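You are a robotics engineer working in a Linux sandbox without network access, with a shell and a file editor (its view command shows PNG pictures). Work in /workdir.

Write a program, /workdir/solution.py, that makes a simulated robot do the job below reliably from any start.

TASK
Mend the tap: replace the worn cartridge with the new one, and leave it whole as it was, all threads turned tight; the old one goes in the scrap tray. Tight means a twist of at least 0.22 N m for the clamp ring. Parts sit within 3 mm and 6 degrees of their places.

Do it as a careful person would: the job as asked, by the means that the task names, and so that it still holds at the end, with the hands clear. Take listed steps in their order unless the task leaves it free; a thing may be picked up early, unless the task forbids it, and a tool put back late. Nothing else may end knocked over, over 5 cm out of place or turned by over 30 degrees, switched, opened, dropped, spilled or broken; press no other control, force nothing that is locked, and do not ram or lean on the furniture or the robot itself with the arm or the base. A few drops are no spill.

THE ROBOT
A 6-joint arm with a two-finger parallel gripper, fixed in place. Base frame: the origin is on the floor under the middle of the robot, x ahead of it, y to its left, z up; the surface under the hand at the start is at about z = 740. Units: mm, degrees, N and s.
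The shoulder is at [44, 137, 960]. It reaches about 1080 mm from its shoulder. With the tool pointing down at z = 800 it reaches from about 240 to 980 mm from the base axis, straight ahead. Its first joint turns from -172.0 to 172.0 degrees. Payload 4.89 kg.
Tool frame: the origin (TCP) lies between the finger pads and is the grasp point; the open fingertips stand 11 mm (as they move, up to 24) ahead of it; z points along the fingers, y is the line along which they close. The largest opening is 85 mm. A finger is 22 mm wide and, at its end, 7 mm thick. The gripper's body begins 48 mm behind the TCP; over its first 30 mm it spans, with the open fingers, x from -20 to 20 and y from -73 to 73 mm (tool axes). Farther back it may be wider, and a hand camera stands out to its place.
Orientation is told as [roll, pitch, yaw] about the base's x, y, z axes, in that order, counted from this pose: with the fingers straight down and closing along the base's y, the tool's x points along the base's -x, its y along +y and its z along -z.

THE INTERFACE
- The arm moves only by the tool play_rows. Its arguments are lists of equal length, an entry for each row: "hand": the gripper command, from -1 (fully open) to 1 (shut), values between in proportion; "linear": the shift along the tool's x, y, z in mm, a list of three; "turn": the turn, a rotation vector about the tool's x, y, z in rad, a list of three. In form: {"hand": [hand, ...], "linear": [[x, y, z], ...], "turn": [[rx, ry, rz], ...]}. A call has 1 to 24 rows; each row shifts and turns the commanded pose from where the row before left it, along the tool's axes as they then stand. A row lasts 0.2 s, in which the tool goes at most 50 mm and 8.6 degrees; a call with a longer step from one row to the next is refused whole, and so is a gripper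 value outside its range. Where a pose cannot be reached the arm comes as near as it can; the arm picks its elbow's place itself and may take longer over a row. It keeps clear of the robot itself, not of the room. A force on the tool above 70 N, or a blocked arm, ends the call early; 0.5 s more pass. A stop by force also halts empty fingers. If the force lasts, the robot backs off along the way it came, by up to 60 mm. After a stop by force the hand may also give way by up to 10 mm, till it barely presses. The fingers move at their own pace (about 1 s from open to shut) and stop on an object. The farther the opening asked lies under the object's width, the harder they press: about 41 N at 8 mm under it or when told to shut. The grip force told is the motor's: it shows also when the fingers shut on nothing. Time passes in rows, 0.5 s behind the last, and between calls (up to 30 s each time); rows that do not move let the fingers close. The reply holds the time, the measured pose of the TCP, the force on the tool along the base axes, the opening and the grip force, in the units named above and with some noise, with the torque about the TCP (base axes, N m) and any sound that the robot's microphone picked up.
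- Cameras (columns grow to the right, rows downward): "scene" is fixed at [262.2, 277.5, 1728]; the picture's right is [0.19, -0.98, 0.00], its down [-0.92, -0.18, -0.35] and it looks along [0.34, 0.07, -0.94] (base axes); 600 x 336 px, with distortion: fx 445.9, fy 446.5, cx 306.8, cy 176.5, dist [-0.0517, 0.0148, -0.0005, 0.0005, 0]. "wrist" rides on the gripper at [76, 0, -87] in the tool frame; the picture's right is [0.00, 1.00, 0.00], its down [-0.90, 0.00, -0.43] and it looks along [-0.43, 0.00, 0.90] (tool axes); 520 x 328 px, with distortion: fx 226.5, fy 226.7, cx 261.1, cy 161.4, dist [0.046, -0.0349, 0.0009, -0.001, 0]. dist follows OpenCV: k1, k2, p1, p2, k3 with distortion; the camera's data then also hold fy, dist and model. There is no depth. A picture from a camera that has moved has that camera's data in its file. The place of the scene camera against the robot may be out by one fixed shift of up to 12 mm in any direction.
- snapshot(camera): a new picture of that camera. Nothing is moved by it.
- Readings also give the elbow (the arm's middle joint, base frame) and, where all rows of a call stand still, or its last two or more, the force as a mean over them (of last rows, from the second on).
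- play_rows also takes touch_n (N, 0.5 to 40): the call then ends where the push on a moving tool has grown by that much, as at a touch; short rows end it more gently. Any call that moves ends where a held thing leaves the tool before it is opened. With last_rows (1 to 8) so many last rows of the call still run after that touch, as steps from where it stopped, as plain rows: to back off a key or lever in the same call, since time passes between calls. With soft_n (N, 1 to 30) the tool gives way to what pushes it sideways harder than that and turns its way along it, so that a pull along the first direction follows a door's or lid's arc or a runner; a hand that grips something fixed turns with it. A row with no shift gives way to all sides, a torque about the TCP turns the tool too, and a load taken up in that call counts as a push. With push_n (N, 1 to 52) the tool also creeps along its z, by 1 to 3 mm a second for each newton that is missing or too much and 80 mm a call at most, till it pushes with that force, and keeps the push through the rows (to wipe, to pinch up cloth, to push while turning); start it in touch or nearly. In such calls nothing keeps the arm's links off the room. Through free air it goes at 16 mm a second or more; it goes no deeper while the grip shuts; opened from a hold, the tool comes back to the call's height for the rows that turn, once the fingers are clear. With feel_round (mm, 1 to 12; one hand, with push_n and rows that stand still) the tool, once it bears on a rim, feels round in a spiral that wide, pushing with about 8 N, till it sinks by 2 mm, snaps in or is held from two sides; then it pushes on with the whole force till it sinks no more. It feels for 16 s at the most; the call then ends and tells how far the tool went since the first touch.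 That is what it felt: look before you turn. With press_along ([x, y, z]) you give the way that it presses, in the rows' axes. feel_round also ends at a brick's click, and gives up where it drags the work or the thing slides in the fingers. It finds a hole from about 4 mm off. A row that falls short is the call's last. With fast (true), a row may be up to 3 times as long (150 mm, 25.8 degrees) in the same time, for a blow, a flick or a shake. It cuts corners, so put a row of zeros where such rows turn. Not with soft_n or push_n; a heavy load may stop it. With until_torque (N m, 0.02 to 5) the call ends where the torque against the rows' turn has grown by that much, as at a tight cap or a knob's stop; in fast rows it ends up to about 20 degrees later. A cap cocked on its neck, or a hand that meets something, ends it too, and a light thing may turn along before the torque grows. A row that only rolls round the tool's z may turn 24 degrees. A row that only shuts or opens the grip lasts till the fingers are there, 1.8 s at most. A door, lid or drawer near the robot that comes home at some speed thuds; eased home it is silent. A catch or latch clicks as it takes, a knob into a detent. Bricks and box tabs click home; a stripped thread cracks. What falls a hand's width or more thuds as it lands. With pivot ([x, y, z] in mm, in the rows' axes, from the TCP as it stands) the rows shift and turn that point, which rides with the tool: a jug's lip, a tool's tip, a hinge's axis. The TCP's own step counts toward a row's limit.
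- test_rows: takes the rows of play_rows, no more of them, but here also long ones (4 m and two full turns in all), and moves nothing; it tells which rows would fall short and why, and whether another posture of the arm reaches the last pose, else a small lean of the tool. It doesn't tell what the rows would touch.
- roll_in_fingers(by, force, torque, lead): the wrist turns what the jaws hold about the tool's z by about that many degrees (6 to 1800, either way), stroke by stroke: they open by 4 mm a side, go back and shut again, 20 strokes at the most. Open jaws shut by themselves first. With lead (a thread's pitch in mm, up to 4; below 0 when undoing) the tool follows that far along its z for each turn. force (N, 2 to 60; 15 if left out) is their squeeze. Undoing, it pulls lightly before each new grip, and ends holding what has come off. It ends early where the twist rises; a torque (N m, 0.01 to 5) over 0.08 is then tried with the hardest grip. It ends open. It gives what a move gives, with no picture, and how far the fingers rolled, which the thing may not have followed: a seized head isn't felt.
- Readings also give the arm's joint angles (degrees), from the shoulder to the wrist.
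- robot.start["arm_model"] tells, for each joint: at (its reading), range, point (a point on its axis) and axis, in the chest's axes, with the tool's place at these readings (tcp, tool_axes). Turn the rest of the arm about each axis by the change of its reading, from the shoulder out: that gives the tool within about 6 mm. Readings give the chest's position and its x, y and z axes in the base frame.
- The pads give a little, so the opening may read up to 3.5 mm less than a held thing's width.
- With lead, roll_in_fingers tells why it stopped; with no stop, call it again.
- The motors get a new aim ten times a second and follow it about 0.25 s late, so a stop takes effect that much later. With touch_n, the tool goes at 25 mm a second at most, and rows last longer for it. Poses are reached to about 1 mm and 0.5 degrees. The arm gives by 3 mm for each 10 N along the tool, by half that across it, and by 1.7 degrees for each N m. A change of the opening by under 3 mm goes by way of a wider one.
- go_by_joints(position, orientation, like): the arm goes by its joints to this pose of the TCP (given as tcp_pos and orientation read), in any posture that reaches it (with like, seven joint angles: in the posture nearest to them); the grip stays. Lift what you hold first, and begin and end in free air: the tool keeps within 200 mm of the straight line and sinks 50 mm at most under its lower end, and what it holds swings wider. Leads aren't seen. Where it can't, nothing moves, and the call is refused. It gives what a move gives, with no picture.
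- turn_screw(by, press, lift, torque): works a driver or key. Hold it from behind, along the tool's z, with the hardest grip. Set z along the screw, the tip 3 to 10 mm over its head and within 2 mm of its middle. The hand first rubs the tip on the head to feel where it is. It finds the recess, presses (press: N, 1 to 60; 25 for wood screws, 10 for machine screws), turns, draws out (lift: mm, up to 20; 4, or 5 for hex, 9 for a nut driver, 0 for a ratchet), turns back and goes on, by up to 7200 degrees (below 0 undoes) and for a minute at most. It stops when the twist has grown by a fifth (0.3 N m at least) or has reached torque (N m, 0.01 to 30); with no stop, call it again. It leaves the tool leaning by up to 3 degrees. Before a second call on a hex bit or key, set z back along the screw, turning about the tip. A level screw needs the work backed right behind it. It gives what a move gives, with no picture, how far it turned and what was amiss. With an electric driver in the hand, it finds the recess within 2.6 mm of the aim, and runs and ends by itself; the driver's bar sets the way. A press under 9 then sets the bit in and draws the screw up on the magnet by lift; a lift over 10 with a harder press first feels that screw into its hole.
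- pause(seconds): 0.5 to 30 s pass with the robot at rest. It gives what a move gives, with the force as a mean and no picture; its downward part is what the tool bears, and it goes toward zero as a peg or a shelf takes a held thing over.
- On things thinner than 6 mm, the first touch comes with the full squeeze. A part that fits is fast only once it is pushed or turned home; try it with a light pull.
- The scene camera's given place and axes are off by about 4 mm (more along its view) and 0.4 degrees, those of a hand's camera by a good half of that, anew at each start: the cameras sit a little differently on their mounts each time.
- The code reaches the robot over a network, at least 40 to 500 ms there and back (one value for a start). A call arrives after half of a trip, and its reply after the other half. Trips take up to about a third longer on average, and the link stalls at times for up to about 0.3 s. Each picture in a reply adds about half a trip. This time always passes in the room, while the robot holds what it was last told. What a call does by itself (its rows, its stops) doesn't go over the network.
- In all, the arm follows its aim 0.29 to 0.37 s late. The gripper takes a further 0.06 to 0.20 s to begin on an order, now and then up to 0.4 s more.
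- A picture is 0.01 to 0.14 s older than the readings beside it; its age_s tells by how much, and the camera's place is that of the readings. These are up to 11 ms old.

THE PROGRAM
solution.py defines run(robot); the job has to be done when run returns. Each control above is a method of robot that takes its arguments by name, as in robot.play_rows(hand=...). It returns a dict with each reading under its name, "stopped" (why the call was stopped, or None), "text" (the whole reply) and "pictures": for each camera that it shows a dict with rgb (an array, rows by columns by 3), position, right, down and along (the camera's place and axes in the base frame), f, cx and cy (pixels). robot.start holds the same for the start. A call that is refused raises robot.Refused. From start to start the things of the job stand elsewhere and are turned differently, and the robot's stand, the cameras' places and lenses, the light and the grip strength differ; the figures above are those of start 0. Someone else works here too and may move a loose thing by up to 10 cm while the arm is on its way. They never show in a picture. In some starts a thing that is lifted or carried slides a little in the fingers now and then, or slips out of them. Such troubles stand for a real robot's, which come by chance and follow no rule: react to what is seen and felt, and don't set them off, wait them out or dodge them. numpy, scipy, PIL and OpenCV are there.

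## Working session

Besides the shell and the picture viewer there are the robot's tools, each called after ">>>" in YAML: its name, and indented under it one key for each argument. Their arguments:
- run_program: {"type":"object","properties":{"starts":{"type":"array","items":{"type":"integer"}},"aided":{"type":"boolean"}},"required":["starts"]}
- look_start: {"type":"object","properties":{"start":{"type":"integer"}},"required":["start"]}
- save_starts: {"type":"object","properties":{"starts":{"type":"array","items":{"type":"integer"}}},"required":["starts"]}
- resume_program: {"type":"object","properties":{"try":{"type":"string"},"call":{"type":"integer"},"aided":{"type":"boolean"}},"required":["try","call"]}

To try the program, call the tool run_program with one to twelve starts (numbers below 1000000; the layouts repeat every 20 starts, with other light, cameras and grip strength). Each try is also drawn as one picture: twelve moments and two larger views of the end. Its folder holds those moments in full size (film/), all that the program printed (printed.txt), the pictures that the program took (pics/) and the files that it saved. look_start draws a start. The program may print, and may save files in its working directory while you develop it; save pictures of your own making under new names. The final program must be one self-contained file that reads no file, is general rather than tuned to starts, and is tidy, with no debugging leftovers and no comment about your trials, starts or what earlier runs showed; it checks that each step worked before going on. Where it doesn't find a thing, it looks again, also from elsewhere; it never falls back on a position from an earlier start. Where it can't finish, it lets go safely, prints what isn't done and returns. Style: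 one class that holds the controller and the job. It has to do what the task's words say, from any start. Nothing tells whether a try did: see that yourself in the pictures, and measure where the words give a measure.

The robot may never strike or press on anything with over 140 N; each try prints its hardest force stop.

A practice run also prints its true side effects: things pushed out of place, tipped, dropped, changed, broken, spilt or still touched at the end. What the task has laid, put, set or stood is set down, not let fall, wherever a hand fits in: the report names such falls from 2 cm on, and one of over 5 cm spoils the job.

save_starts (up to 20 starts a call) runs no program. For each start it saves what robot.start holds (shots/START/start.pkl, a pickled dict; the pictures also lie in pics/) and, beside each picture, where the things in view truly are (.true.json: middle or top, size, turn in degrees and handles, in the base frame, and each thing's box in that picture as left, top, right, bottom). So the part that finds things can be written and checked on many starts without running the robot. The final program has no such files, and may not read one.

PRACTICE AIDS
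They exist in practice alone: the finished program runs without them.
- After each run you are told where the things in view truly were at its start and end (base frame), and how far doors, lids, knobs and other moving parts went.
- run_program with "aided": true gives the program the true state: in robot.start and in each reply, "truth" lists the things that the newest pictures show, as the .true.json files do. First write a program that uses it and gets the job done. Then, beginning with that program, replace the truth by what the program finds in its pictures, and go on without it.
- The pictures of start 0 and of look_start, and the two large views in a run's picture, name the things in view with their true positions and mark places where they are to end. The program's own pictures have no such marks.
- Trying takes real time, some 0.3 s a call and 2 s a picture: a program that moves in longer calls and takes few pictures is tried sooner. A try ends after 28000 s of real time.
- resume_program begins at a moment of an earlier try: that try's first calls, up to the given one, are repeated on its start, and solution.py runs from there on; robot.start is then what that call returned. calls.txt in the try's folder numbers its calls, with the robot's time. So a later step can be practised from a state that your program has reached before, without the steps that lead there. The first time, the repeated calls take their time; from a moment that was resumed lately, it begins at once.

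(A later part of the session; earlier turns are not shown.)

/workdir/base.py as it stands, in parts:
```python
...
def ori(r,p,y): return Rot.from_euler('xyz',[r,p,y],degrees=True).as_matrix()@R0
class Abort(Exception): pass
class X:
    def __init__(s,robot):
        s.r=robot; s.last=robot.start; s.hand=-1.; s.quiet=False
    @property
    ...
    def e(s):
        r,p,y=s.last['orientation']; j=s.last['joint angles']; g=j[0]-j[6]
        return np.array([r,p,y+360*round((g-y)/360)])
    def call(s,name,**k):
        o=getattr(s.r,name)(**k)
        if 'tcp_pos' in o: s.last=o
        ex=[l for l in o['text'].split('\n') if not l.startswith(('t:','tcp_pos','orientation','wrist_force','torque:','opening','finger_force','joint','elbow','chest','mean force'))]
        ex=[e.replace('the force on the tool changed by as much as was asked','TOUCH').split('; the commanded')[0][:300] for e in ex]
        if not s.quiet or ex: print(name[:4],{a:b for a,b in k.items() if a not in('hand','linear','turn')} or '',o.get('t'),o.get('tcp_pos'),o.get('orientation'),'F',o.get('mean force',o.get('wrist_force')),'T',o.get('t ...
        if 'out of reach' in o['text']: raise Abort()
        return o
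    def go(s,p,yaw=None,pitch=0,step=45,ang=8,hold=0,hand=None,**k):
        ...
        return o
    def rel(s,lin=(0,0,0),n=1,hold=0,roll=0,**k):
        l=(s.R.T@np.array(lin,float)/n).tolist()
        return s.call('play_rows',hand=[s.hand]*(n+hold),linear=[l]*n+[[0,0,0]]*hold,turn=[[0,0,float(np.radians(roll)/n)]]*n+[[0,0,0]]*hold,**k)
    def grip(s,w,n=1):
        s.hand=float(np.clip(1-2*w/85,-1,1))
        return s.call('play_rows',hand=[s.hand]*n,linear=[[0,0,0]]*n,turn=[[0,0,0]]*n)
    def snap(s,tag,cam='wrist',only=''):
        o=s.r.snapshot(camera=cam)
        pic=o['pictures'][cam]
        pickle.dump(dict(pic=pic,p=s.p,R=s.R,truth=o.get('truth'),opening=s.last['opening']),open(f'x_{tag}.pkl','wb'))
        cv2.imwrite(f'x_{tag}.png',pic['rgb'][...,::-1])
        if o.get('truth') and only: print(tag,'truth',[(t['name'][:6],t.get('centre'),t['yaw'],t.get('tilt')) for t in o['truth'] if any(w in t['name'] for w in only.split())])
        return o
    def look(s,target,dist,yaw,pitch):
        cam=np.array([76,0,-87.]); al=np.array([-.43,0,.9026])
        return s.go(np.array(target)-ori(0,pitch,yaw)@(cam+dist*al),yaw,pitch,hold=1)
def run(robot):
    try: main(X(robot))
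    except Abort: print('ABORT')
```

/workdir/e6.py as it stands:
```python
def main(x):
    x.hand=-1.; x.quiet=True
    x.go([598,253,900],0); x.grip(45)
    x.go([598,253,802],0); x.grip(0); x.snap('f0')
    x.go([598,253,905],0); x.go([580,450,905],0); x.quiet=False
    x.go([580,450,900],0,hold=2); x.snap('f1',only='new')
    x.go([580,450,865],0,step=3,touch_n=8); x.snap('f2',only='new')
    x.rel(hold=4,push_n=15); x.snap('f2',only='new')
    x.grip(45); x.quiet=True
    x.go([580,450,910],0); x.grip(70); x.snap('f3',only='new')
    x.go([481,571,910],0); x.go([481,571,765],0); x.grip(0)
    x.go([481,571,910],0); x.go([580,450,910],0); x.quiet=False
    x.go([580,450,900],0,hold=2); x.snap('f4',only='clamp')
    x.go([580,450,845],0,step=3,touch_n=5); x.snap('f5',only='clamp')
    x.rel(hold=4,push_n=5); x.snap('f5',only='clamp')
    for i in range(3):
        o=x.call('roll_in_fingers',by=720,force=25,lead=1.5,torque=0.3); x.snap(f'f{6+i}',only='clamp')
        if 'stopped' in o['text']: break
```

```bash
cd /workdir; python3 - <<'E'
s=open('base.py').read()
s=s.replace("s.hand=-1.; s.quiet=False","s.hand=-1.; s.quiet=False; s.sync()")
s=s.replace("    def call(s,name","    def sync(s): s.ap=s.p; s.ae=s.e\n    def call(s,name")
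a=s.index("    def go("); b=s.index("    def rel(")
s=s[:a]+'''    def go(s,p,yaw=None,pitch=0,step=45,ang=8,hold=0,hand=None,ease=True,**k):
        if hand is not None: s.hand=hand
        e0=s.ae; e1=np.array([0,pitch,e0[2] if yaw is None else yaw]); p0=s.ap; d=np.array(p,float)-p0; D=np.linalg.norm(d)
        n=int(max(1,np.ceil(D/step),np.ceil(np.linalg.norm(e1-e0)/ang)))
        u=list(np.arange(1,n+1)/n)
        if ease and D/n>6: u=u[:-1]+[1-v/D for v in (14,4,1) if v<D/n*.7]+[1]
        L=[];T=[];Rc=ori(*e0);u0=0
        for v in u:
            Rn=ori(*(e0+(e1-e0)*v))
            L.append((Rc.T@d*(v-u0)).tolist()); T.append(Rot.from_matrix(Rc.T@Rn).as_rotvec().tolist()); Rc=Rn;u0=v
        for i in range(hold): L.append([0,0,0]); T.append([0,0,0])
        for i in range(0,len(L),24):
            o=s.call('play_rows',hand=[s.hand]*len(L[i:i+24]),linear=L[i:i+24],turn=T[i:i+24],**k)
            if o['stopped']: break
        if o['stopped']:
            v=np.clip((s.p-p0)@d/D**2,0,1); s.ap=p0+d*v; s.ae=e0+(e1-e0)*v
            if 'measured one' in o['text']: s.sync()
        else:
            s.errs.append(s.p-p); s.ap=p+.3*(s.p-p); s.ae=e1+.3*(s.e-e1)
        return o
    errs=[]
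'''+s[b:]
s=s.replace("print('ABORT')","print('ABORT')\n    print('err rms',np.sqrt(np.mean(np.square(X.errs),0)).round(2))")
open('base.py','w').write(s)
E
cat > e10.py <<'E'
def main(x):
    x.quiet=True
    T={t['name']:t for t in x.r.start['truth']}
    tap=np.array(T['dome cover']['centre'][:2]); yaw=T['dome cover']['yaw']+90
    c=np.array(T['new cartridge']['centre'][:2]); tray=np.array(T['mixer scrap']['top'][:2])
    a=np.radians(yaw); M=np.array([[np.cos(a),-np.sin(a)],[np.sin(a),np.cos(a)]])
    rng=np.random.default_rng(int(abs(x.p.sum()*10+x.r.start['pictures']['scene']['f']*100)))
    spots=[tap+M@v for v in ([-90,110],[0,150],[-90,210],[-180,130],[0,-150],[-100,-150])]
    def truth(name,tag):
        o=x.snap(tag); t=[t for t in o['truth'] if name in t['name']]
        return t[0] if t else None
    def where(name,tag):
        t=truth(name,tag); c=np.array(t['centre'])
        if 'lever' in name: b=np.radians(t['yaw']+90); c[:2]+=33.5*np.array([np.cos(b),np.sin(b)])
        return c,t
    def carry(name,pts,tag):
        for p,st in pts:
            o=x.go(np.array(p,float),yaw,step=st)
            if o['opening']<3 or o['stopped']:
                print('LOST',name,'going to',p,'at',x.p); x.call('pause',seconds=3); x.grip(85); x.go(np.array([*x.p[:2],1080]),yaw); x.snap(tag+'l',only='lever dome cartridge ring'); x.snap(tag+'s','scene',only='lever dome cartridge ring'); raise Abort()
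    def off(name,z,dst,zd,w,tag,grip=True):
        if grip: x.go([*tap,915],yaw,hand=1-w/42.5); x.snap(tag+'0'); x.go([*tap,z],yaw); x.grip(0)
        carry(name,(([*tap,915],15),([*dst,915],45),([*dst,zd+12],45)),tag)
        x.go([*dst,zd-8],yaw,step=3,touch_n=4); x.grip(w); x.go([*dst,915],yaw)
    def on(name,src,z,w,zh,zs,tag):
        x.go([*src,915],yaw); x.go([*src,860],yaw,hand=1-w/42.5)
        c,t=where(name,tag+'1')
        if np.linalg.norm(c[:2]-src)>10: print('MOVED',name,src,c)
        x.go([*c[:2],860],yaw)
        x.go([*c[:2],z],yaw); x.grip(0); x.snap(tag+'2')
        carry(name,(([*c[:2],915],45),([*tap,915],45)),tag)
        c,t=where(name,tag+'3'); d=c-x.p
        b=rng.uniform(0,6.28); e=rng.choice([1,2,3,4.])*np.array([np.cos(b),np.sin(b)])
        print('INSERT',name,'in hand',d.round(1),t['tilt'],'offset',e.round(1))
        x.quiet=False
        x.go([*(tap-d[:2]+e),zh-d[2]],yaw)
        x.go([*(tap-d[:2]+e),zs-d[2]-3],yaw,step=3,touch_n=5); print('  above seat',round(x.p[2]+d[2]-zs,1))
        x.rel(hold=5,push_n=8); print('  above seat',round(x.p[2]+d[2]-zs,1))
        if x.p[2]+d[2]-zs>2:
            x.rel(hold=3,push_n=12,feel_round=5); print('  above seat',round(x.p[2]+d[2]-zs,1))
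        if name!='ring': x.rel(hold=5,push_n=18)
        x.sync(); x.quiet=True
        c,t=where(name,tag+'4'); print('  result',(c-[*tap,zs]).round(1),t['yaw'],t['tilt'])
        if abs(c[2]-zs)>2: raise Abort()
    x.go([*x.p[:2],1080],0); x.go([*tap,1080],yaw); x.snap('h0')
    for i,(dy,pi,dist) in enumerate(((0,0,190),(-80,0,190),(80,0,190),(0,25,190),(0,-20,190))):
        x.look([*tap,830],dist,yaw+dy,pi); x.snap(f'v{i}')
    x.go([*tap,930],yaw)
    off('lever',884,spots[0],763,62,'l'); off('dome',847,spots[1],767,76,'d')
    x.go([*tap,915],yaw); x.snap('r0'); x.go([*tap,847],yaw); x.grip(0)
    o=x.call('roll_in_fingers',by=-1800,force=40,lead=-1.5); x.sync(); x.hand=1.
    if 'come off' not in o['text']: raise Abort()
    x.go(x.p+[0,0,30],step=10)
    off('ring',0,spots[2],764,70,'r',False)
    t=truth('mixer scrap','t0'); tray=np.array(t['top'][:2]) if t else tray
    off('worn',870,tray,806,45,'w')
    on('new',c,802,45,873,841,'n'); x.grip(45); x.go([*tap,915],yaw)
    on('ring',spots[2],764,70,890,840.5,'r')
    o=x.call('roll_in_fingers',by=1800,force=25,lead=1.5,torque=.4); x.sync(); x.hand=-.7; print(truth('ring','r5'))
    x.go([*tap,915]); x.go([*tap,915],yaw)
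    on('dome',spots[1],767,76,895,837,'d'); x.grip(76); x.go([*tap,915],yaw)
    on('lever',spots[0],763,62,892,874,'l'); x.grip(62); x.go([*tap,930],yaw); x.snap('z')
E
cat base.py e10.py > solution.py
```

```text
(no output)
```

>>> run_program:
  starts: [13,14,15,16,17,18,19,20,21,22,27,40]
  aided: true

```text
start 13: the program ran to its end; ended at 145 s after 39 calls; force stops 0; side effects: none; picture: runs/012_start13/film.png
truly, at the start (base frame, mm): new cartridge middle [514.0, 220.0, 773.0], turned -79.0 degrees; dome cover middle [580.0, 400.0, 837.0], turned -90.0 degrees; tap lever middle [546.0, 400.0, 874.0], turned -90.0 degrees; mixer scrap top [595.0, 90.0, 744.0], turned -90.0 degrees; scrap tray middle [595.0, 90.0, 755.0], turned -90.0 degrees
truly, at the end (base frame, mm): new cartridge middle [514.0, 220.0, 773.0], turned -79.0 degrees; clamp ring middle [580.0, 400.0, 840.0], turned 89.0 degrees; dome cover middle [579.0, 549.0, 756.0], turned -90.0 degrees; tap lever middle [456.0, 510.0, 753.0], turned -90.0 degrees; worn cartridge middle [580.0, 400.0, 841.0], turned -90.0 degrees; tap leaflet middle [798.0, 425.0, 873.0], turned -99.0 degrees; scrap tray middle [595.0, 90.0, 755.0], turned -90.0 degrees
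play  35.2 [579.7, 398.6, 913.7] [-0.1, -0.1, 0.0] F [0.2, 0.2, -0.1] T [0.01, 0.0, -0.03] w 42.0 39.3 ['heard: pop']
play {'touch_n': 4} 42.0 [489.4, 509.9, 763.4] [0.1, 0.1, 0.0] F [0.0, -0.2, 0.5] T [-0.01, -0.01, 0.04] w 42.0 39.8 ['stopped in row 7: TOUCH']
play  55.3 [580.7, 399.8, 914.3] [0.0, 0.1, 0.0] F [-0.4, 0.4, 0.4] T [-0.01, -0.02, 0.02] w 55.9 39.2 ['heard: pop']
play {'touch_n': 4} 62.1 [579.7, 548.7, 766.8] [0.0, 0.1, 0.0] F [-0.5, -0.2, 0.3] T [0.01, -0.05, -0.01] w 55.9 39.7 ['stopped in row 7: TOUCH']
roll {'by': -1800, 'force': 40, 'lead': -1.5} 145.3 [579.7, 400.2, 853.2] [-0.4, -0.4, 179.8] F [0.05, -0.04, 0.08] T [-0.03, -0.04, 0.02] w 73.3 0.0 ['fingers rolled: -900.0', 'strokes: 6']
ABORT
err rms [0.71 0.78 0.7 ]

start 14: the program ran to its end; ended at 135 s after 39 calls; force stops 0; side effects: none; picture: runs/012_start14/film.png
truly, at the start (base frame, mm): new cartridge middle [790.0, 220.0, 773.0], turned 0.0 degrees; dome cover middle [630.0, 450.0, 837.0], turned -90.0 degrees; tap lever middle [596.0, 450.0, 874.0], turned -90.0 degrees; mixer scrap top [646.0, 207.0, 744.0], turned -44.0 degrees; scrap tray middle [646.0, 207.0, 755.0], turned -44.0 degrees
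truly, at the end (base frame, mm): new cartridge middle [790.0, 220.0, 773.0], turned 0.0 degrees; clamp ring middle [630.0, 450.0, 840.0], turned 90.0 degrees; dome cover middle [629.0, 601.0, 756.0], turned -90.0 degrees; tap lever middle [506.0, 560.0, 753.0], turned -90.0 degrees; worn cartridge middle [630.0, 450.0, 841.0], turned -90.0 degrees; mixer scrap top [646.0, 207.0, 744.0], turned -44.0 degrees; scrap tray middle [646.0, 207.0, 755.0], turned -44.0 degrees; tap leaflet middle [949.0, 498.0, 873.0], turned -82.0 degrees
play  30.7 [630.3, 450.2, 914.5] [0.1, -0.1, -0.1] F [-0.1, 0.5, -1.5] T [0.03, 0.0, -0.02] w 41.8 25.7 ['heard: pop']
play {'touch_n': 4} 36.9 [540.6, 559.8, 763.6] [0.0, 0.2, -0.1] F [-0.5, 0.1, -1.0] T [0.03, -0.02, 0.03] w 41.8 25.3 ['stopped in row 6: TOUCH']
play  48.9 [630.5, 450.5, 914.8] [0.1, 0.1, 0.4] F [0.4, -0.1, -0.4] T [0.03, -0.01, 0.03] w 56.0 25.3 ['heard: pop']
play {'touch_n': 4} 55.2 [628.9, 600.9, 766.9] [-0.2, 0.2, -0.1] F [0.5, -1.2, 0.1] T [0.01, 0.0, 0.02] w 56.0 25.5 ['stopped in row 6: TOUCH']
roll {'by': -1800, 'force': 40, 'lead': -1.5} 135.0 [630.3, 450.3, 850.0] [-0.1, -0.5, 180.0] F [0.12, -0.02, 0.17] T [0.03, 0.0, 0.03] w 73.0 0.1 ['fingers rolled: -900.0', 'strokes: 6']
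ABORT
err rms [0.45 0.67 0.58]

start 15: the program ran to its end; ended at 132 s after 39 calls; force stops 0; side effects: none; picture: runs/012_start15/film.png
truly, at the start (base frame, mm): new cartridge middle [606.0, 276.0, 773.0], turned -151.0 degrees; dome cover middle [580.0, 450.0, 837.0], turned -90.0 degrees; tap lever middle [546.0, 450.0, 874.0], turned -90.0 degrees; mixer scrap top [721.0, 270.0, 744.0], turned -10.0 degrees
truly, at the end (base frame, mm): new cartridge middle [606.0, 276.0, 773.0], turned -151.0 degrees; clamp ring middle [580.0, 450.0, 840.0], turned 90.0 degrees; dome cover middle [581.0, 600.0, 756.0], turned -90.0 degrees; tap lever middle [456.0, 560.0, 753.0], turned -90.0 degrees; worn cartridge middle [580.0, 450.0, 841.0], turned -90.0 degrees; scrap tray middle [721.0, 270.0, 755.0], turned -10.0 degrees; tap leaflet middle [920.0, 447.0, 873.0], turned -91.0 degrees
play  29.0 [580.0, 450.0, 913.8] [0.0, -0.1, 0.0] F [1.2, -0.2, -0.8] T [0.01, 0.01, 0.01] w 41.9 42.8 ['heard: pop']
play {'touch_n': 4} 35.0 [489.3, 559.6, 762.9] [0.1, 0.1, 0.0] F [-0.6, 0.1, 1.0] T [-0.05, -0.02, 0.02] w 41.9 42.3 ['stopped in row 7: TOUCH']
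play  46.2 [580.2, 451.0, 914.0] [-0.1, 0.1, -0.1] F [-0.3, 0.0, -0.6] T [0.0, 0.02, -0.03] w 55.9 42.6 ['heard: pop']
play {'touch_n': 4} 52.4 [580.0, 600.2, 766.0] [-0.1, 0.1, -0.1] F [0.7, 0.3, -0.8] T [0.02, -0.04, 0.0] w 55.9 42.6 ['stopped in row 7: TOUCH']
roll {'by': -1800, 'force': 40, 'lead': -1.5} 132.0 [579.9, 449.8, 852.5] [-0.4, -0.3, -179.9] F [-0.04, 0.05, 0.15] T [0.03, 0.0, -0.01] w 73.3 0.1 ['fingers rolled: -900.0', 'strokes: 6']
ABORT
err rms [0.54 0.84 0.66]

start 16: the program ran to its end; ended at 145 s after 39 calls; force stops 0; side effects: none; picture: runs/012_start16/film.png
truly, at the start (base frame, mm): new cartridge middle [591.0, 263.0, 773.0], turned -6.0 degrees; dome cover middle [580.0, 450.0, 837.0], turned -90.0 degrees; tap lever middle [546.0, 450.0, 874.0], turned -90.0 degrees; mixer scrap top [595.0, 140.0, 744.0], turned -90.0 degrees
truly, at the end (base frame, mm): new cartridge middle [591.0, 263.0, 773.0], turned -6.0 degrees; clamp ring middle [580.0, 450.0, 840.0], turned 89.0 degrees; dome cover middle [580.0, 600.0, 756.0], turned -90.0 degrees; tap lever middle [457.0, 560.0, 753.0], turned -90.0 degrees; worn cartridge middle [580.0, 450.0, 841.0], turned -90.0 degrees; tap leaflet middle [883.0, 364.0, 873.0], turned -100.0 degrees; scrap tray middle [595.0, 140.0, 755.0], turned -90.0 degrees
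play  33.6 [579.8, 450.1, 914.9] [0.0, 0.0, 0.1] F [-0.1, 0.0, -0.9] T [-0.03, 0.02, -0.01] w 41.9 33.2 ['heard: pop']
play {'touch_n': 4} 40.4 [489.9, 560.2, 762.9] [0.0, 0.0, 0.1] F [-0.5, 0.3, 0.2] T [0.01, 0.01, 0.01] w 41.9 32.7 ['stopped in row 7: TOUCH']
play  53.4 [579.5, 449.4, 914.9] [-0.2, 0.2, 0.0] F [-0.5, 0.9, -0.1] T [0.01, 0.01, -0.01] w 56.2 33.0 ['heard: pop']
play {'touch_n': 4} 60.1 [580.4, 600.3, 766.9] [-0.1, -0.1, 0.1] F [-0.6, 0.5, 0.7] T [-0.04, -0.01, 0.0] w 56.2 33.1 ['stopped in row 7: TOUCH']
roll {'by': -1800, 'force': 40, 'lead': -1.5} 144.7 [579.8, 450.3, 850.5] [0.2, 0.1, 179.1] F [0.01, -0.03, 0.06] T [0.06, 0.0, 0.04] w 73.3 0.1 ['fingers rolled: -900.0', 'strokes: 6']
ABORT
err rms [0.35 0.44 0.35]

start 17: the program ran to its end; ended at 145 s after 39 calls; force stops 0; side effects: none; picture: runs/012_start17/film.png
truly, at the start (base frame, mm): new cartridge middle [568.0, 335.0, 773.0], turned -94.0 degrees; dome cover middle [580.0, 500.0, 837.0], turned -90.0 degrees; tap lever middle [546.0, 500.0, 874.0], turned -90.0 degrees; mixer scrap top [595.0, 190.0, 744.0], turned -90.0 degrees; scrap tray middle [595.0, 190.0, 755.0], turned -90.0 degrees
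truly, at the end (base frame, mm): new cartridge middle [568.0, 335.0, 773.0], turned -94.0 degrees; clamp ring middle [580.0, 500.0, 840.0], turned 90.0 degrees; dome cover middle [579.0, 650.0, 756.0], turned -90.0 degrees; tap lever middle [458.0, 610.0, 753.0], turned -89.0 degrees; worn cartridge middle [580.0, 500.0, 841.0], turned -90.0 degrees; mixer scrap top [595.0, 190.0, 744.0], turned -90.0 degrees; tap leaflet middle [857.0, 392.0, 873.0], turned -99.0 degrees; scrap tray middle [595.0, 190.0, 755.0], turned -90.0 degrees
play  34.4 [579.6, 499.6, 914.7] [0.1, 0.0, -0.1] F [-1.0, -0.4, -1.6] T [-0.04, 0.0, -0.02] w 42.1 36.2 ['heard: pop']
play {'touch_n': 4} 40.9 [490.3, 609.6, 764.6] [0.1, 0.1, -0.1] F [1.1, -1.4, 0.4] T [0.0, 0.0, 0.0] w 42.1 36.1 ['stopped in row 6: TOUCH']
play  54.3 [580.1, 501.0, 915.5] [-0.3, -0.1, 0.0] F [0.3, 0.9, -0.7] T [-0.01, -0.01, 0.04] w 55.7 35.9 ['heard: pop']
play {'touch_n': 4} 61.0 [579.6, 649.7, 768.0] [-0.1, 0.1, 0.0] F [1.2, 0.5, -0.1] T [0.0, -0.02, 0.01] w 55.7 35.5 ['stopped in row 6: TOUCH']
roll {'by': -1800, 'force': 40, 'lead': -1.5} 144.7 [579.6, 500.3, 850.5] [0.1, -0.2, 179.6] F [0.03, -0.23, 0.14] T [-0.02, 0.06, -0.03] w 73.3 0.0 ['fingers rolled: -900.0', 'strokes: 6']
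ABORT
err rms [0.3  0.51 0.52]

start 18: the program ran to its end; ended at 134 s after 39 calls; force stops 0; side effects: none; picture: runs/012_start18/film.png
truly, at the start (base frame, mm): new cartridge middle [525.0, 182.0, 773.0], turned 108.0 degrees; dome cover middle [580.0, 400.0, 837.0], turned -90.0 degrees; tap lever middle [546.0, 400.0, 874.0], turned -90.0 degrees; mixer scrap top [646.0, 170.0, 744.0], turned 53.0 degrees; scrap tray middle [646.0, 170.0, 755.0], turned 53.0 degrees
truly, at the end (base frame, mm): new cartridge middle [525.0, 182.0, 773.0], turned 108.0 degrees; clamp ring middle [580.0, 400.0, 840.0], turned 90.0 degrees; dome cover middle [579.0, 550.0, 756.0], turned -90.0 degrees; tap lever middle [456.0, 510.0, 753.0], turned -90.0 degrees; worn cartridge middle [580.0, 400.0, 841.0], turned -90.0 degrees; scrap tray middle [646.0, 170.0, 755.0], turned 53.0 degrees; tap leaflet middle [900.0, 360.0, 873.0], turned -94.0 degrees
play  28.2 [579.6, 399.6, 884.0] [0.1, -0.2, 0.0] F [-0.07, 2.55, -0.09] T [0.05, -0.04, -0.02] w 42.1 42.8 ['heard: pop']
play {'touch_n': 4} 36.0 [489.6, 509.5, 762.8] [0.0, 0.0, 0.0] F [0.3, -0.4, -0.3] T [0.02, -0.07, 0.04] w 42.1 42.6 ['stopped in row 6: TOUCH']
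play  47.5 [579.9, 400.2, 915.6] [0.1, 0.0, 0.0] F [-0.6, 0.0, 0.1] T [0.01, 0.03, 0.01] w 55.8 43.2 ['heard: pop']
play {'touch_n': 4} 53.6 [579.8, 550.4, 768.4] [0.1, 0.0, 0.0] F [-0.3, -1.0, -0.1] T [-0.01, -0.02, 0.01] w 55.8 42.9 ['stopped in row 7: TOUCH']
roll {'by': -1800, 'force': 40, 'lead': -1.5} 133.5 [579.8, 400.1, 851.5] [-0.4, 0.1, 179.8] F [-0.21, -0.06, 0.13] T [0.0, 0.03, 0.01] w 73.2 0.1 ['fingers rolled: -900.0', 'strokes: 6']
ABORT
err rms [0.64 0.44 0.5 ]

start 19: the program ran to its end; ended at 135 s after 39 calls; force stops 0; side effects: none; picture: runs/012_start19/film.png
truly, at the start (base frame, mm): new cartridge middle [620.0, 224.0, 773.0], turned -154.0 degrees; dome cover middle [680.0, 450.0, 837.0], turned -90.0 degrees; tap lever middle [646.0, 450.0, 874.0], turned -90.0 degrees; mixer scrap top [782.0, 290.0, 744.0], turned 30.0 degrees
truly, at the end (base frame, mm): new cartridge middle [620.0, 224.0, 773.0], turned -154.0 degrees; clamp ring middle [680.0, 450.0, 840.0], turned 89.0 degrees; dome cover middle [680.0, 600.0, 756.0], turned -90.0 degrees; tap lever middle [556.0, 560.0, 753.0], turned -90.0 degrees; worn cartridge middle [680.0, 450.0, 841.0], turned -90.0 degrees; mixer scrap top [782.0, 290.0, 744.0], turned 30.0 degrees; scrap tray middle [782.0, 290.0, 755.0], turned 30.0 degrees; tap leaflet middle [999.0, 501.0, 873.0], turned -90.0 degrees
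play  30.8 [679.5, 450.9, 915.2] [0.3, 0.1, 0.1] F [0.4, 0.3, -0.9] T [0.01, 0.0, -0.06] w 41.9 43.4 ['heard: pop']
play {'touch_n': 4} 37.0 [589.9, 559.8, 763.2] [-0.1, 0.0, -0.4] F [0.0, 0.0, 0.3] T [0.0, 0.03, 0.01] w 41.9 43.6 ['stopped in row 7: TOUCH']
play  48.4 [679.9, 450.1, 913.7] [-0.2, 0.0, 0.1] F [-0.2, 0.1, -0.7] T [-0.01, 0.03, 0.01] w 55.8 43.9 ['heard: pop']
play {'touch_n': 4} 54.6 [680.8, 600.4, 766.5] [-0.2, 0.0, 0.1] F [0.6, 0.9, 0.3] T [0.01, 0.0, 0.02] w 55.8 43.9 ['stopped in row 7: TOUCH']
roll {'by': -1800, 'force': 40, 'lead': -1.5} 134.7 [679.9, 450.1, 851.8] [0.5, -0.6, 179.3] F [0.08, 0.08, 0.05] T [0.01, 0.05, -0.01] w 73.3 0.1 ['fingers rolled: -900.0', 'strokes: 6']
ABORT
err rms [0.5  0.53 0.59]

start 20: the program ran to its end; ended at 138 s after 39 calls; force stops 0; side effects: none; picture: runs/012_start20/film.png
truly, at the start (base frame, mm): new cartridge middle [598.0, 253.0, 773.0], turned -26.0 degrees; dome cover middle [580.0, 450.0, 837.0], turned -90.0 degrees; tap lever middle [546.0, 450.0, 874.0], turned -90.0 degrees; mixer scrap top [595.0, 140.0, 744.0], turned -90.0 degrees; scrap tray middle [595.0, 140.0, 755.0], turned -90.0 degrees
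truly, at the end (base frame, mm): new cartridge middle [598.0, 253.0, 773.0], turned -26.0 degrees; clamp ring middle [580.0, 450.0, 840.0], turned 90.0 degrees; dome cover middle [580.0, 600.0, 756.0], turned -90.0 degrees; tap lever middle [455.0, 560.0, 753.0], turned -90.0 degrees; worn cartridge middle [580.0, 450.0, 841.0], turned -90.0 degrees; mixer scrap top [595.0, 140.0, 744.0], turned -90.0 degrees; tap leaflet middle [890.0, 431.0, 873.0], turned -85.0 degrees; scrap tray middle [595.0, 140.0, 755.0], turned -90.0 degrees
play  30.3 [579.9, 449.9, 915.2] [0.1, 0.1, 0.0] F [0.4, 0.2, -0.5] T [-0.02, 0.01, 0.03] w 41.8 29.8 ['heard: pop']
play {'touch_n': 4} 36.5 [489.9, 559.9, 762.7] [0.0, 0.0, 0.0] F [0.5, 1.1, 0.1] T [0.02, 0.01, -0.03] w 41.8 29.4 ['stopped in row 6: TOUCH']
play  49.1 [579.4, 450.1, 914.5] [-0.2, 0.0, -0.1] F [0.0, -0.2, 0.1] T [-0.02, -0.01, 0.02] w 55.9 29.2 ['heard: pop']
play {'touch_n': 4} 55.4 [580.5, 599.9, 767.2] [-0.1, -0.1, -0.1] F [0.5, 0.5, 0.5] T [-0.04, -0.01, 0.02] w 55.9 29.7 ['stopped in row 7: TOUCH']
roll {'by': -1800, 'force': 40, 'lead': -1.5} 138.1 [579.4, 449.9, 850.0] [0.0, 0.3, 179.6] F [0.04, 0.03, 0.01] T [-0.02, 0.03, 0.02] w 73.2 0.1 ['fingers rolled: -900.0', 'strokes: 6']
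ABORT
err rms [0.57 0.58 0.43]

start 21: the program ran to its end; ended at 140 s after 39 calls; force stops 0; side effects: none; picture: runs/012_start21/film.png
truly, at the start (base frame, mm): new cartridge middle [648.0, 248.0, 773.0], turned -122.0 degrees; dome cover middle [580.0, 350.0, 837.0], turned -90.0 degrees; tap lever middle [546.0, 350.0, 874.0], turned -90.0 degrees; mixer scrap top [645.0, 100.0, 744.0], turned -96.0 degrees; scrap tray middle [645.0, 100.0, 755.0], turned -96.0 degrees
truly, at the end (base frame, mm): new cartridge middle [648.0, 248.0, 773.0], turned -122.0 degrees; clamp ring middle [580.0, 350.0, 840.0], turned 80.0 degrees; dome cover middle [580.0, 500.0, 756.0], turned -90.0 degrees; tap lever middle [456.0, 460.0, 753.0], turned -90.0 degrees; worn cartridge middle [580.0, 350.0, 841.0], turned -90.0 degrees; scrap tray middle [645.0, 100.0, 755.0], turned -96.0 degrees; tap leaflet middle [872.0, 397.0, 873.0], turned -95.0 degrees
play  33.4 [580.0, 349.2, 915.2] [0.0, -0.1, 0.0] F [0.4, 0.5, -1.0] T [0.0, -0.01, -0.01] w 42.2 20.8 ['heard: pop']
play {'touch_n': 4} 40.0 [489.6, 459.8, 763.2] [0.0, -0.1, 0.0] F [0.5, -0.2, -0.2] T [0.03, 0.0, -0.01] w 42.2 21.0 ['stopped in row 6: TOUCH']
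play  52.9 [579.9, 350.3, 914.5] [0.0, -0.1, 0.0] F [0.4, 0.2, -0.1] T [0.04, 0.01, 0.0] w 55.9 20.6 ['heard: pop']
play {'touch_n': 4} 59.6 [579.6, 500.0, 766.6] [0.0, -0.1, 0.0] F [0.9, 0.0, 1.6] T [-0.01, -0.01, -0.03] w 55.9 21.2 ['stopped in row 7: TOUCH']
roll {'by': -1800, 'force': 40, 'lead': -1.5} 140.4 [579.7, 350.3, 850.9] [0.2, 0.7, 169.9] F [-0.08, 0.19, 0.19] T [0.02, -0.02, -0.02] w 73.6 0.1 ['fingers rolled: -890.0', 'strokes: 6']
ABORT
err rms [0.45 0.37 0.35]

start 22: the program ran to its end; ended at 138 s after 39 calls; force stops 0; side effects: none; picture: runs/012_start22/film.png
truly, at the start (base frame, mm): new cartridge middle [562.0, 253.0, 773.0], turned 141.0 degrees; dome cover middle [580.0, 400.0, 837.0], turned -90.0 degrees; tap lever middle [546.0, 400.0, 874.0], turned -90.0 degrees; mixer scrap top [595.0, 90.0, 744.0], turned -90.0 degrees; scrap tray middle [595.0, 90.0, 755.0], turned -90.0 degrees
truly, at the end (base frame, mm): new cartridge middle [562.0, 253.0, 773.0], turned 141.0 degrees; clamp ring middle [580.0, 400.0, 840.0], turned 90.0 degrees; dome cover middle [580.0, 551.0, 756.0], turned -85.0 degrees; tap lever middle [457.0, 510.0, 753.0], turned -90.0 degrees; worn cartridge middle [580.0, 400.0, 841.0], turned -90.0 degrees; mixer scrap top [595.0, 90.0, 744.0], turned -90.0 degrees; tap leaflet middle [816.0, 494.0, 873.0], turned -76.0 degrees; scrap tray middle [595.0, 90.0, 755.0], turned -90.0 degrees
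play  31.8 [580.4, 400.4, 915.7] [-0.2, 0.0, 0.0] F [-0.2, 0.0, -0.7] T [-0.01, 0.01, 0.01] w 42.0 26.6 ['heard: pop']
play {'touch_n': 4} 37.8 [489.6, 509.8, 765.7] [-0.2, 0.0, 0.0] F [0.6, -0.9, -0.4] T [0.0, 0.02, 0.0] w 42.0 26.4 ['stopped in row 5: TOUCH']
play  50.3 [580.1, 399.8, 913.1] [0.0, 0.2, 0.0] F [-0.1, 0.9, -1.4] T [0.01, -0.03, 0.03] w 56.0 26.8 ['heard: pop']
play {'touch_n': 4} 56.6 [579.7, 550.9, 768.0] [0.0, -0.1, 0.0] F [0.3, -0.7, -0.1] T [0.0, -0.02, 0.02] w 55.7 25.9 ['stopped in row 7: TOUCH']
roll {'by': -1800, 'force': 40, 'lead': -1.5} 137.5 [579.7, 400.3, 851.0] [0.2, -0.2, -179.6] F [-0.08, 0.11, 0.03] T [-0.01, -0.02, -0.02] w 73.0 0.0 ['fingers rolled: -900.0', 'strokes: 6']
ABORT
err rms [0.81 0.55 0.82]

start 27: the program ran to its end; ended at 136 s after 39 calls; force stops 0; side effects: none; picture: runs/012_start27/film.png
truly, at the start (base frame, mm): new cartridge middle [745.0, 253.0, 773.0], turned -177.0 degrees; dome cover middle [680.0, 400.0, 837.0], turned -90.0 degrees; tap lever middle [646.0, 400.0, 874.0], turned -90.0 degrees; mixer scrap top [695.0, 90.0, 744.0], turned -90.0 degrees; scrap tray middle [695.0, 90.0, 755.0], turned -90.0 degrees
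truly, at the end (base frame, mm): new cartridge middle [745.0, 253.0, 773.0], turned -177.0 degrees; clamp ring middle [680.0, 400.0, 840.0], turned 79.0 degrees; dome cover middle [681.0, 550.0, 756.0], turned -80.0 degrees; tap lever middle [557.0, 510.0, 753.0], turned -90.0 degrees; worn cartridge middle [680.0, 400.0, 841.0], turned -90.0 degrees; mixer scrap top [695.0, 90.0, 744.0], turned -90.0 degrees; tap leaflet middle [952.0, 429.0, 873.0], turned -85.0 degrees; scrap tray middle [695.0, 90.0, 755.0], turned -90.0 degrees
play  30.2 [679.9, 400.1, 915.2] [0.1, 0.2, 0.1] F [-0.4, -0.4, -1.0] T [-0.02, -0.02, 0.02] w 42.1 38.2 ['heard: pop']
play {'touch_n': 4} 36.5 [590.4, 509.9, 762.3] [0.0, 0.1, 0.1] F [0.0, -0.4, 0.6] T [0.04, -0.04, 0.01] w 42.1 37.9 ['stopped in row 7: TOUCH']
play  47.6 [679.6, 399.8, 915.3] [0.0, 0.1, -0.2] F [-0.2, 0.2, 0.0] T [0.0, -0.03, 0.0] w 55.6 36.1 ['heard: pop']
play {'touch_n': 4} 53.8 [680.4, 549.5, 766.9] [0.0, -0.1, -0.2] F [-0.2, -0.2, -0.4] T [0.0, 0.02, -0.03] w 54.7 34.8 ['stopped in row 7: TOUCH']
roll {'by': -1800, 'force': 40, 'lead': -1.5} 136.4 [680.6, 399.9, 851.9] [-0.4, 0.0, 169.7] F [0.04, 0.06, 0.26] T [0.02, 0.01, 0.02] w 73.3 0.1 ['fingers rolled: -890.0', 'strokes: 6']
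ABORT
err rms [0.42 0.44 0.46]

start 40: the program ran to its end; ended at 147 s after 39 calls; force stops 0; side effects: none; picture: runs/012_start40/film.png
truly, at the start (base frame, mm): new cartridge middle [598.0, 253.0, 773.0], turned -26.0 degrees; dome cover middle [580.0, 450.0, 837.0], turned -90.0 degrees; tap lever middle [546.0, 450.0, 874.0], turned -90.0 degrees; mixer scrap top [595.0, 140.0, 744.0], turned -90.0 degrees
truly, at the end (base frame, mm): new cartridge middle [598.0, 253.0, 773.0], turned -26.0 degrees; clamp ring middle [580.0, 450.0, 840.0], turned 90.0 degrees; dome cover middle [578.0, 601.0, 756.0], turned -90.0 degrees; tap lever middle [455.0, 559.0, 753.0], turned -90.0 degrees; worn cartridge middle [580.0, 450.0, 841.0], turned -90.0 degrees; mixer scrap top [595.0, 140.0, 744.0], turned -90.0 degrees; tap leaflet middle [890.0, 431.0, 873.0], turned -85.0 degrees; scrap tray middle [595.0, 140.0, 755.0], turned -90.0 degrees
play  35.8 [578.9, 449.6, 914.6] [0.0, -0.1, 0.0] F [1.0, -0.5, -0.7] T [0.01, -0.01, 0.04] w 42.2 25.3 ['heard: pop']
play {'touch_n': 4} 42.7 [488.6, 559.6, 763.0] [0.0, -0.1, 0.0] F [-0.1, -0.8, -0.3] T [-0.03, -0.01, -0.01] w 42.2 25.7 ['stopped in row 6: TOUCH']
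play  53.9 [580.4, 449.4, 846.9] [0.2, 0.2, 0.0] F [0.28, 0.37, 0.58] T [-0.02, -0.01, 0.02] w 56.1 25.7 ['heard: pop']
play {'touch_n': 4} 63.0 [579.1, 601.1, 767.1] [-0.1, 0.0, 0.0] F [0.1, 0.6, 0.3] T [0.03, -0.04, 0.0] w 56.1 25.7 ['stopped in row 6: TOUCH']
roll {'by': -1800, 'force': 40, 'lead': -1.5} 146.8 [579.9, 450.1, 850.6] [0.2, -0.4, 180.0] F [0.05, -0.02, 0.15] T [0.0, 0.0, 0.0] w 73.1 0.0 ['fingers rolled: -900.0', 'strokes: 6']
ABORT
err rms [0.68 0.71 0.96]
```

```bash
cd /workdir; python3 - <<'E'
s=open('e10.py').read()
s=s.replace("""    o=x.call('roll_in_fingers',by=-1800,force=40,lead=-1.5); x.sync(); x.hand=1.
""","""    for i in range(3):
        o=x.call('roll_in_fingers',by=-1800,force=40,lead=-1.5); x.sync(); x.hand=1.
        if 'stopped' in o['text']: break
""")
s=s.replace("""    o=x.call('roll_in_fingers',by=1800,force=25,lead=1.5,torque=.4); x.sync(); x.hand=-.7; print(truth('ring','r5'))
""","""    for i in range(3):
        o=x.call('roll_in_fingers',by=1800,force=25,lead=1.5,torque=.4); x.sync(); x.hand=-.7
        if 'stopped' in o['text']: break
    print(truth('ring','r5'))
""")
open('e10.py','w').write(s)
s=open('base.py').read()
s=s.replace("class Abort","""_p=print
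def print(*a):
    with open('log.txt','a') as f: _p(*a,file=f)
class Abort""")
open('base.py','w').write(s)
E
cat base.py e10.py > solution.py
```

```text
(no output)
```

>>> run_program:
  starts: [22,27,23,24,25,26,28,29,31,33,34,35]
  aided: true

```text
start 22: the program ran to its end; ended at 276 s after 72 calls; force stops 0; side effects: none; picture: runs/013_start22/film.png
truly, at the start (base frame, mm): new cartridge middle [562.0, 253.0, 773.0], turned 141.0 degrees; dome cover middle [580.0, 400.0, 837.0], turned -90.0 degrees; tap lever middle [546.0, 400.0, 874.0], turned -90.0 degrees; mixer scrap top [595.0, 90.0, 744.0], turned -90.0 degrees; scrap tray middle [595.0, 90.0, 755.0], turned -90.0 degrees
truly, at the end (base frame, mm): new cartridge middle [654.0, 243.0, 773.0], turned 149.0 degrees; clamp ring middle [491.0, 610.0, 752.0], turned -127.0 degrees; dome cover middle [579.0, 550.0, 756.0], turned -90.0 degrees; tap lever middle [457.0, 509.0, 753.0], turned -90.0 degrees; worn cartridge middle [595.0, 91.0, 777.0], turned -89.0 degrees; mixer scrap top [595.0, 90.0, 744.0], turned -90.0 degrees; scrap tray middle [595.0, 90.0, 755.0], turned -90.0 degrees; tap leaflet middle [816.0, 494.0, 873.0], turned -76.0 degrees

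start 27: the program ran to its end; ended at 277 s after 41 calls; force stops 0; side effects: none; picture: runs/013_start27/film.png
truly, at the start (base frame, mm): new cartridge middle [745.0, 253.0, 773.0], turned -177.0 degrees; dome cover middle [680.0, 400.0, 837.0], turned -90.0 degrees; tap lever middle [646.0, 400.0, 874.0], turned -90.0 degrees; mixer scrap top [695.0, 90.0, 744.0], turned -90.0 degrees; scrap tray middle [695.0, 90.0, 755.0], turned -90.0 degrees
truly, at the end (base frame, mm): new cartridge middle [745.0, 253.0, 773.0], turned -177.0 degrees; clamp ring middle [680.0, 400.0, 840.0], turned 78.0 degrees; dome cover middle [680.0, 550.0, 756.0], turned -80.0 degrees; tap lever middle [557.0, 510.0, 753.0], turned -90.0 degrees; worn cartridge middle [680.0, 400.0, 841.0], turned -90.0 degrees; mixer scrap top [695.0, 90.0, 744.0], turned -90.0 degrees; tap leaflet middle [952.0, 429.0, 873.0], turned -85.0 degrees; scrap tray middle [695.0, 90.0, 755.0], turned -90.0 degrees

start 23: the program ran to its end; ended at 298 s after 41 calls; force stops 0; side effects: none; picture: runs/013_start23/film.png
truly, at the start (base frame, mm): new cartridge middle [564.0, 349.0, 773.0], turned 18.0 degrees; dome cover middle [630.0, 500.0, 837.0], turned -90.0 degrees; tap lever middle [596.0, 500.0, 874.0], turned -90.0 degrees; mixer scrap top [725.0, 261.0, 744.0], turned -16.0 degrees; scrap tray middle [725.0, 261.0, 755.0], turned -16.0 degrees
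truly, at the end (base frame, mm): new cartridge middle [564.0, 349.0, 773.0], turned 18.0 degrees; clamp ring middle [630.0, 500.0, 840.0], turned -81.0 degrees; dome cover middle [630.0, 650.0, 756.0], turned -90.0 degrees; tap lever middle [507.0, 610.0, 753.0], turned -90.0 degrees; worn cartridge middle [630.0, 500.0, 841.0], turned -90.0 degrees; mixer scrap top [725.0, 261.0, 744.0], turned -16.0 degrees; scrap tray middle [725.0, 261.0, 755.0], turned -16.0 degrees; tap leaflet middle [941.0, 440.0, 873.0], turned -94.0 degrees

start 24: the program ran to its end; ended at 437 s after 132 calls; force stops 0; side effects: none; picture: runs/013_start24/film.png
truly, at the start (base frame, mm): new cartridge middle [587.0, 329.0, 773.0], turned -85.0 degrees; dome cover middle [580.0, 500.0, 837.0], turned -90.0 degrees; tap lever middle [546.0, 500.0, 874.0], turned -90.0 degrees; mixer scrap top [595.0, 190.0, 744.0], turned -90.0 degrees
truly, at the end (base frame, mm): dome cover middle [580.0, 500.0, 837.0], turned -91.0 degrees; tap lever middle [547.0, 500.0, 874.0], turned -89.0 degrees; worn cartridge middle [596.0, 190.0, 777.0], turned -89.0 degrees; mixer scrap top [595.0, 190.0, 744.0], turned -90.0 degrees; tap leaflet middle [803.0, 535.0, 873.0], turned -70.0 degrees; scrap tray middle [595.0, 190.0, 755.0], turned -90.0 degrees

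start 25: the program ran to its end; ended at 305 s after 41 calls; force stops 0; side effects: none; picture: runs/013_start25/film.png
truly, at the start (base frame, mm): new cartridge middle [115.0, 575.0, 773.0], turned 94.0 degrees; dome cover middle [198.0, 693.0, 837.0], turned -45.0 degrees; tap lever middle [174.0, 669.0, 874.0], turned -45.0 degrees; mixer scrap top [371.0, 716.0, 744.0], turned 150.0 degrees
truly, at the end (base frame, mm): new cartridge middle [115.0, 575.0, 773.0], turned 94.0 degrees; clamp ring middle [198.0, 693.0, 840.0], turned 164.0 degrees; dome cover middle [90.0, 797.0, 756.0], turned -45.0 degrees; tap lever middle [33.0, 682.0, 753.0], turned -45.0 degrees; worn cartridge middle [198.0, 693.0, 841.0], turned -45.0 degrees; mixer scrap top [371.0, 716.0, 744.0], turned 150.0 degrees; scrap tray middle [371.0, 716.0, 755.0], turned 150.0 degrees; tap leaflet middle [483.0, 860.0, 873.0], turned -45.0 degrees

start 26: the program ran to its end; ended at 290 s after 41 calls; force stops 0; side effects: none; picture: runs/013_start26/film.png
truly, at the start (base frame, mm): new cartridge middle [739.0, 463.0, 773.0], turned -178.0 degrees; dome cover middle [580.0, 450.0, 837.0], turned -90.0 degrees; tap lever middle [546.0, 450.0, 874.0], turned -90.0 degrees; mixer scrap top [730.0, 256.0, 744.0], turned 52.0 degrees
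truly, at the end (base frame, mm): new cartridge middle [739.0, 463.0, 773.0], turned -178.0 degrees; clamp ring middle [580.0, 450.0, 840.0], turned 63.0 degrees; dome cover middle [579.0, 600.0, 756.0], turned -90.0 degrees; tap lever middle [454.0, 560.0, 753.0], turned -90.0 degrees; worn cartridge middle [580.0, 450.0, 841.0], turned -88.0 degrees; scrap tray middle [730.0, 256.0, 755.0], turned 52.0 degrees; tap leaflet middle [929.0, 450.0, 873.0], turned -90.0 degrees

start 28: the program ran to its end; ended at 274 s after 41 calls; force stops 0; side effects: none; picture: runs/013_start28/film.png
truly, at the start (base frame, mm): new cartridge middle [556.0, 270.0, 773.0], turned -38.0 degrees; dome cover middle [580.0, 450.0, 837.0], turned -90.0 degrees; tap lever middle [546.0, 450.0, 874.0], turned -90.0 degrees; mixer scrap top [706.0, 312.0, 744.0], turned 177.0 degrees
truly, at the end (base frame, mm): new cartridge middle [556.0, 270.0, 773.0], turned -38.0 degrees; clamp ring middle [580.0, 450.0, 840.0], turned -126.0 degrees; dome cover middle [581.0, 600.0, 756.0], turned -90.0 degrees; tap lever middle [455.0, 560.0, 753.0], turned -90.0 degrees; worn cartridge middle [580.0, 450.0, 841.0], turned -90.0 degrees; mixer scrap top [706.0, 312.0, 744.0], turned 177.0 degrees; scrap tray middle [706.0, 312.0, 755.0], turned 177.0 degrees; tap leaflet middle [914.0, 440.0, 873.0], turned -86.0 degrees

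start 29: the program ran to its end; ended at 259 s after 41 calls; force stops 0; side effects: none; picture: runs/013_start29/film.png
truly, at the start (base frame, mm): new cartridge middle [541.0, 387.0, 773.0], turned 81.0 degrees; dome cover middle [630.0, 450.0, 837.0], turned -90.0 degrees; tap lever middle [596.0, 450.0, 874.0], turned -90.0 degrees; mixer scrap top [645.0, 140.0, 744.0], turned -90.0 degrees
truly, at the end (base frame, mm): new cartridge middle [541.0, 387.0, 773.0], turned 81.0 degrees; clamp ring middle [630.0, 450.0, 840.0], turned 86.0 degrees; dome cover middle [632.0, 600.0, 756.0], turned -90.0 degrees; tap lever middle [505.0, 560.0, 753.0], turned -90.0 degrees; worn cartridge middle [630.0, 450.0, 841.0], turned -90.0 degrees; mixer scrap top [645.0, 140.0, 744.0], turned -90.0 degrees; tap leaflet middle [873.0, 525.0, 873.0], turned -78.0 degrees; scrap tray middle [645.0, 140.0, 755.0], turned -90.0 degrees

start 31: the program ran to its end; ended at 221 s after 41 calls; force stops 0; side effects: none; picture: runs/013_start31/film.png
truly, at the start (base frame, mm): new cartridge middle [653.0, 264.0, 773.0], turned 110.0 degrees; dome cover middle [580.0, 350.0, 837.0], turned -90.0 degrees; tap lever middle [546.0, 350.0, 874.0], turned -90.0 degrees; mixer scrap top [595.0, 40.0, 744.0], turned -90.0 degrees
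truly, at the end (base frame, mm): new cartridge middle [653.0, 264.0, 773.0], turned 110.0 degrees; clamp ring middle [580.0, 350.0, 840.0], turned 79.0 degrees; dome cover middle [580.0, 501.0, 756.0], turned -90.0 degrees; tap lever middle [457.0, 461.0, 753.0], turned -90.0 degrees; worn cartridge middle [580.0, 350.0, 841.0], turned -89.0 degrees; tap leaflet middle [855.0, 291.0, 873.0], turned -101.0 degrees; scrap tray middle [595.0, 40.0, 755.0], turned -90.0 degrees

start 33: the program ran to its end; ended at 60 s after 36 calls; force stops 1, the hardest at 70 N; side effects: none; picture: runs/013_start33/film.png
truly, at the start (base frame, mm): new cartridge middle [514.0, 219.0, 773.0], turned -79.0 degrees; dome cover middle [580.0, 400.0, 837.0], turned -90.0 degrees; tap lever middle [546.0, 400.0, 874.0], turned -90.0 degrees; mixer scrap top [595.0, 90.0, 744.0], turned -90.0 degrees
truly, at the end (base frame, mm): new cartridge middle [514.0, 219.0, 773.0], turned -79.0 degrees; clamp ring middle [580.0, 400.0, 836.0], turned -90.0 degrees; dome cover middle [586.0, 528.0, 756.0], turned -101.0 degrees; tap lever middle [456.0, 510.0, 753.0], turned -90.0 degrees; worn cartridge middle [580.0, 400.0, 841.0], turned -90.0 degrees; mixer scrap top [595.0, 90.0, 744.0], turned -90.0 degrees; tap leaflet middle [799.0, 425.0, 873.0], turned -99.0 degrees

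start 34: the program ran to its end; ended at 457 s after 126 calls; force stops 0; side effects: none; picture: runs/013_start34/film.png
truly, at the start (base frame, mm): new cartridge middle [790.0, 219.0, 773.0], turned 0.0 degrees; dome cover middle [630.0, 450.0, 837.0], turned -90.0 degrees; tap lever middle [596.0, 450.0, 874.0], turned -90.0 degrees; mixer scrap top [646.0, 207.0, 744.0], turned -45.0 degrees
truly, at the end (base frame, mm): new cartridge middle [630.0, 450.0, 841.0], turned 0.0 degrees; dome cover middle [630.0, 450.0, 837.0], turned -98.0 degrees; tap lever middle [508.0, 610.0, 753.0], turned 112.0 degrees; worn cartridge middle [646.0, 207.0, 777.0], turned -89.0 degrees; mixer scrap top [646.0, 207.0, 744.0], turned -45.0 degrees

start 35: the program ran to its end; ended at 464 s after 133 calls; force stops 0; side effects: none; picture: runs/013_start35/film.png
truly, at the start (base frame, mm): new cartridge middle [606.0, 277.0, 773.0], turned -151.0 degrees; dome cover middle [580.0, 450.0, 837.0], turned -90.0 degrees; tap lever middle [546.0, 450.0, 874.0], turned -90.0 degrees; mixer scrap top [721.0, 270.0, 744.0], turned -10.0 degrees
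truly, at the end (base frame, mm): dome cover middle [580.0, 450.0, 837.0], turned -90.0 degrees; tap lever middle [546.0, 449.0, 874.0], turned -88.0 degrees; worn cartridge middle [722.0, 271.0, 777.0], turned -90.0 degrees; mixer scrap top [721.0, 270.0, 744.0], turned -10.0 degrees; scrap tray middle [721.0, 270.0, 755.0], turned -10.0 degrees; tap leaflet middle [919.0, 447.0, 873.0], turned -91.0 degrees
```

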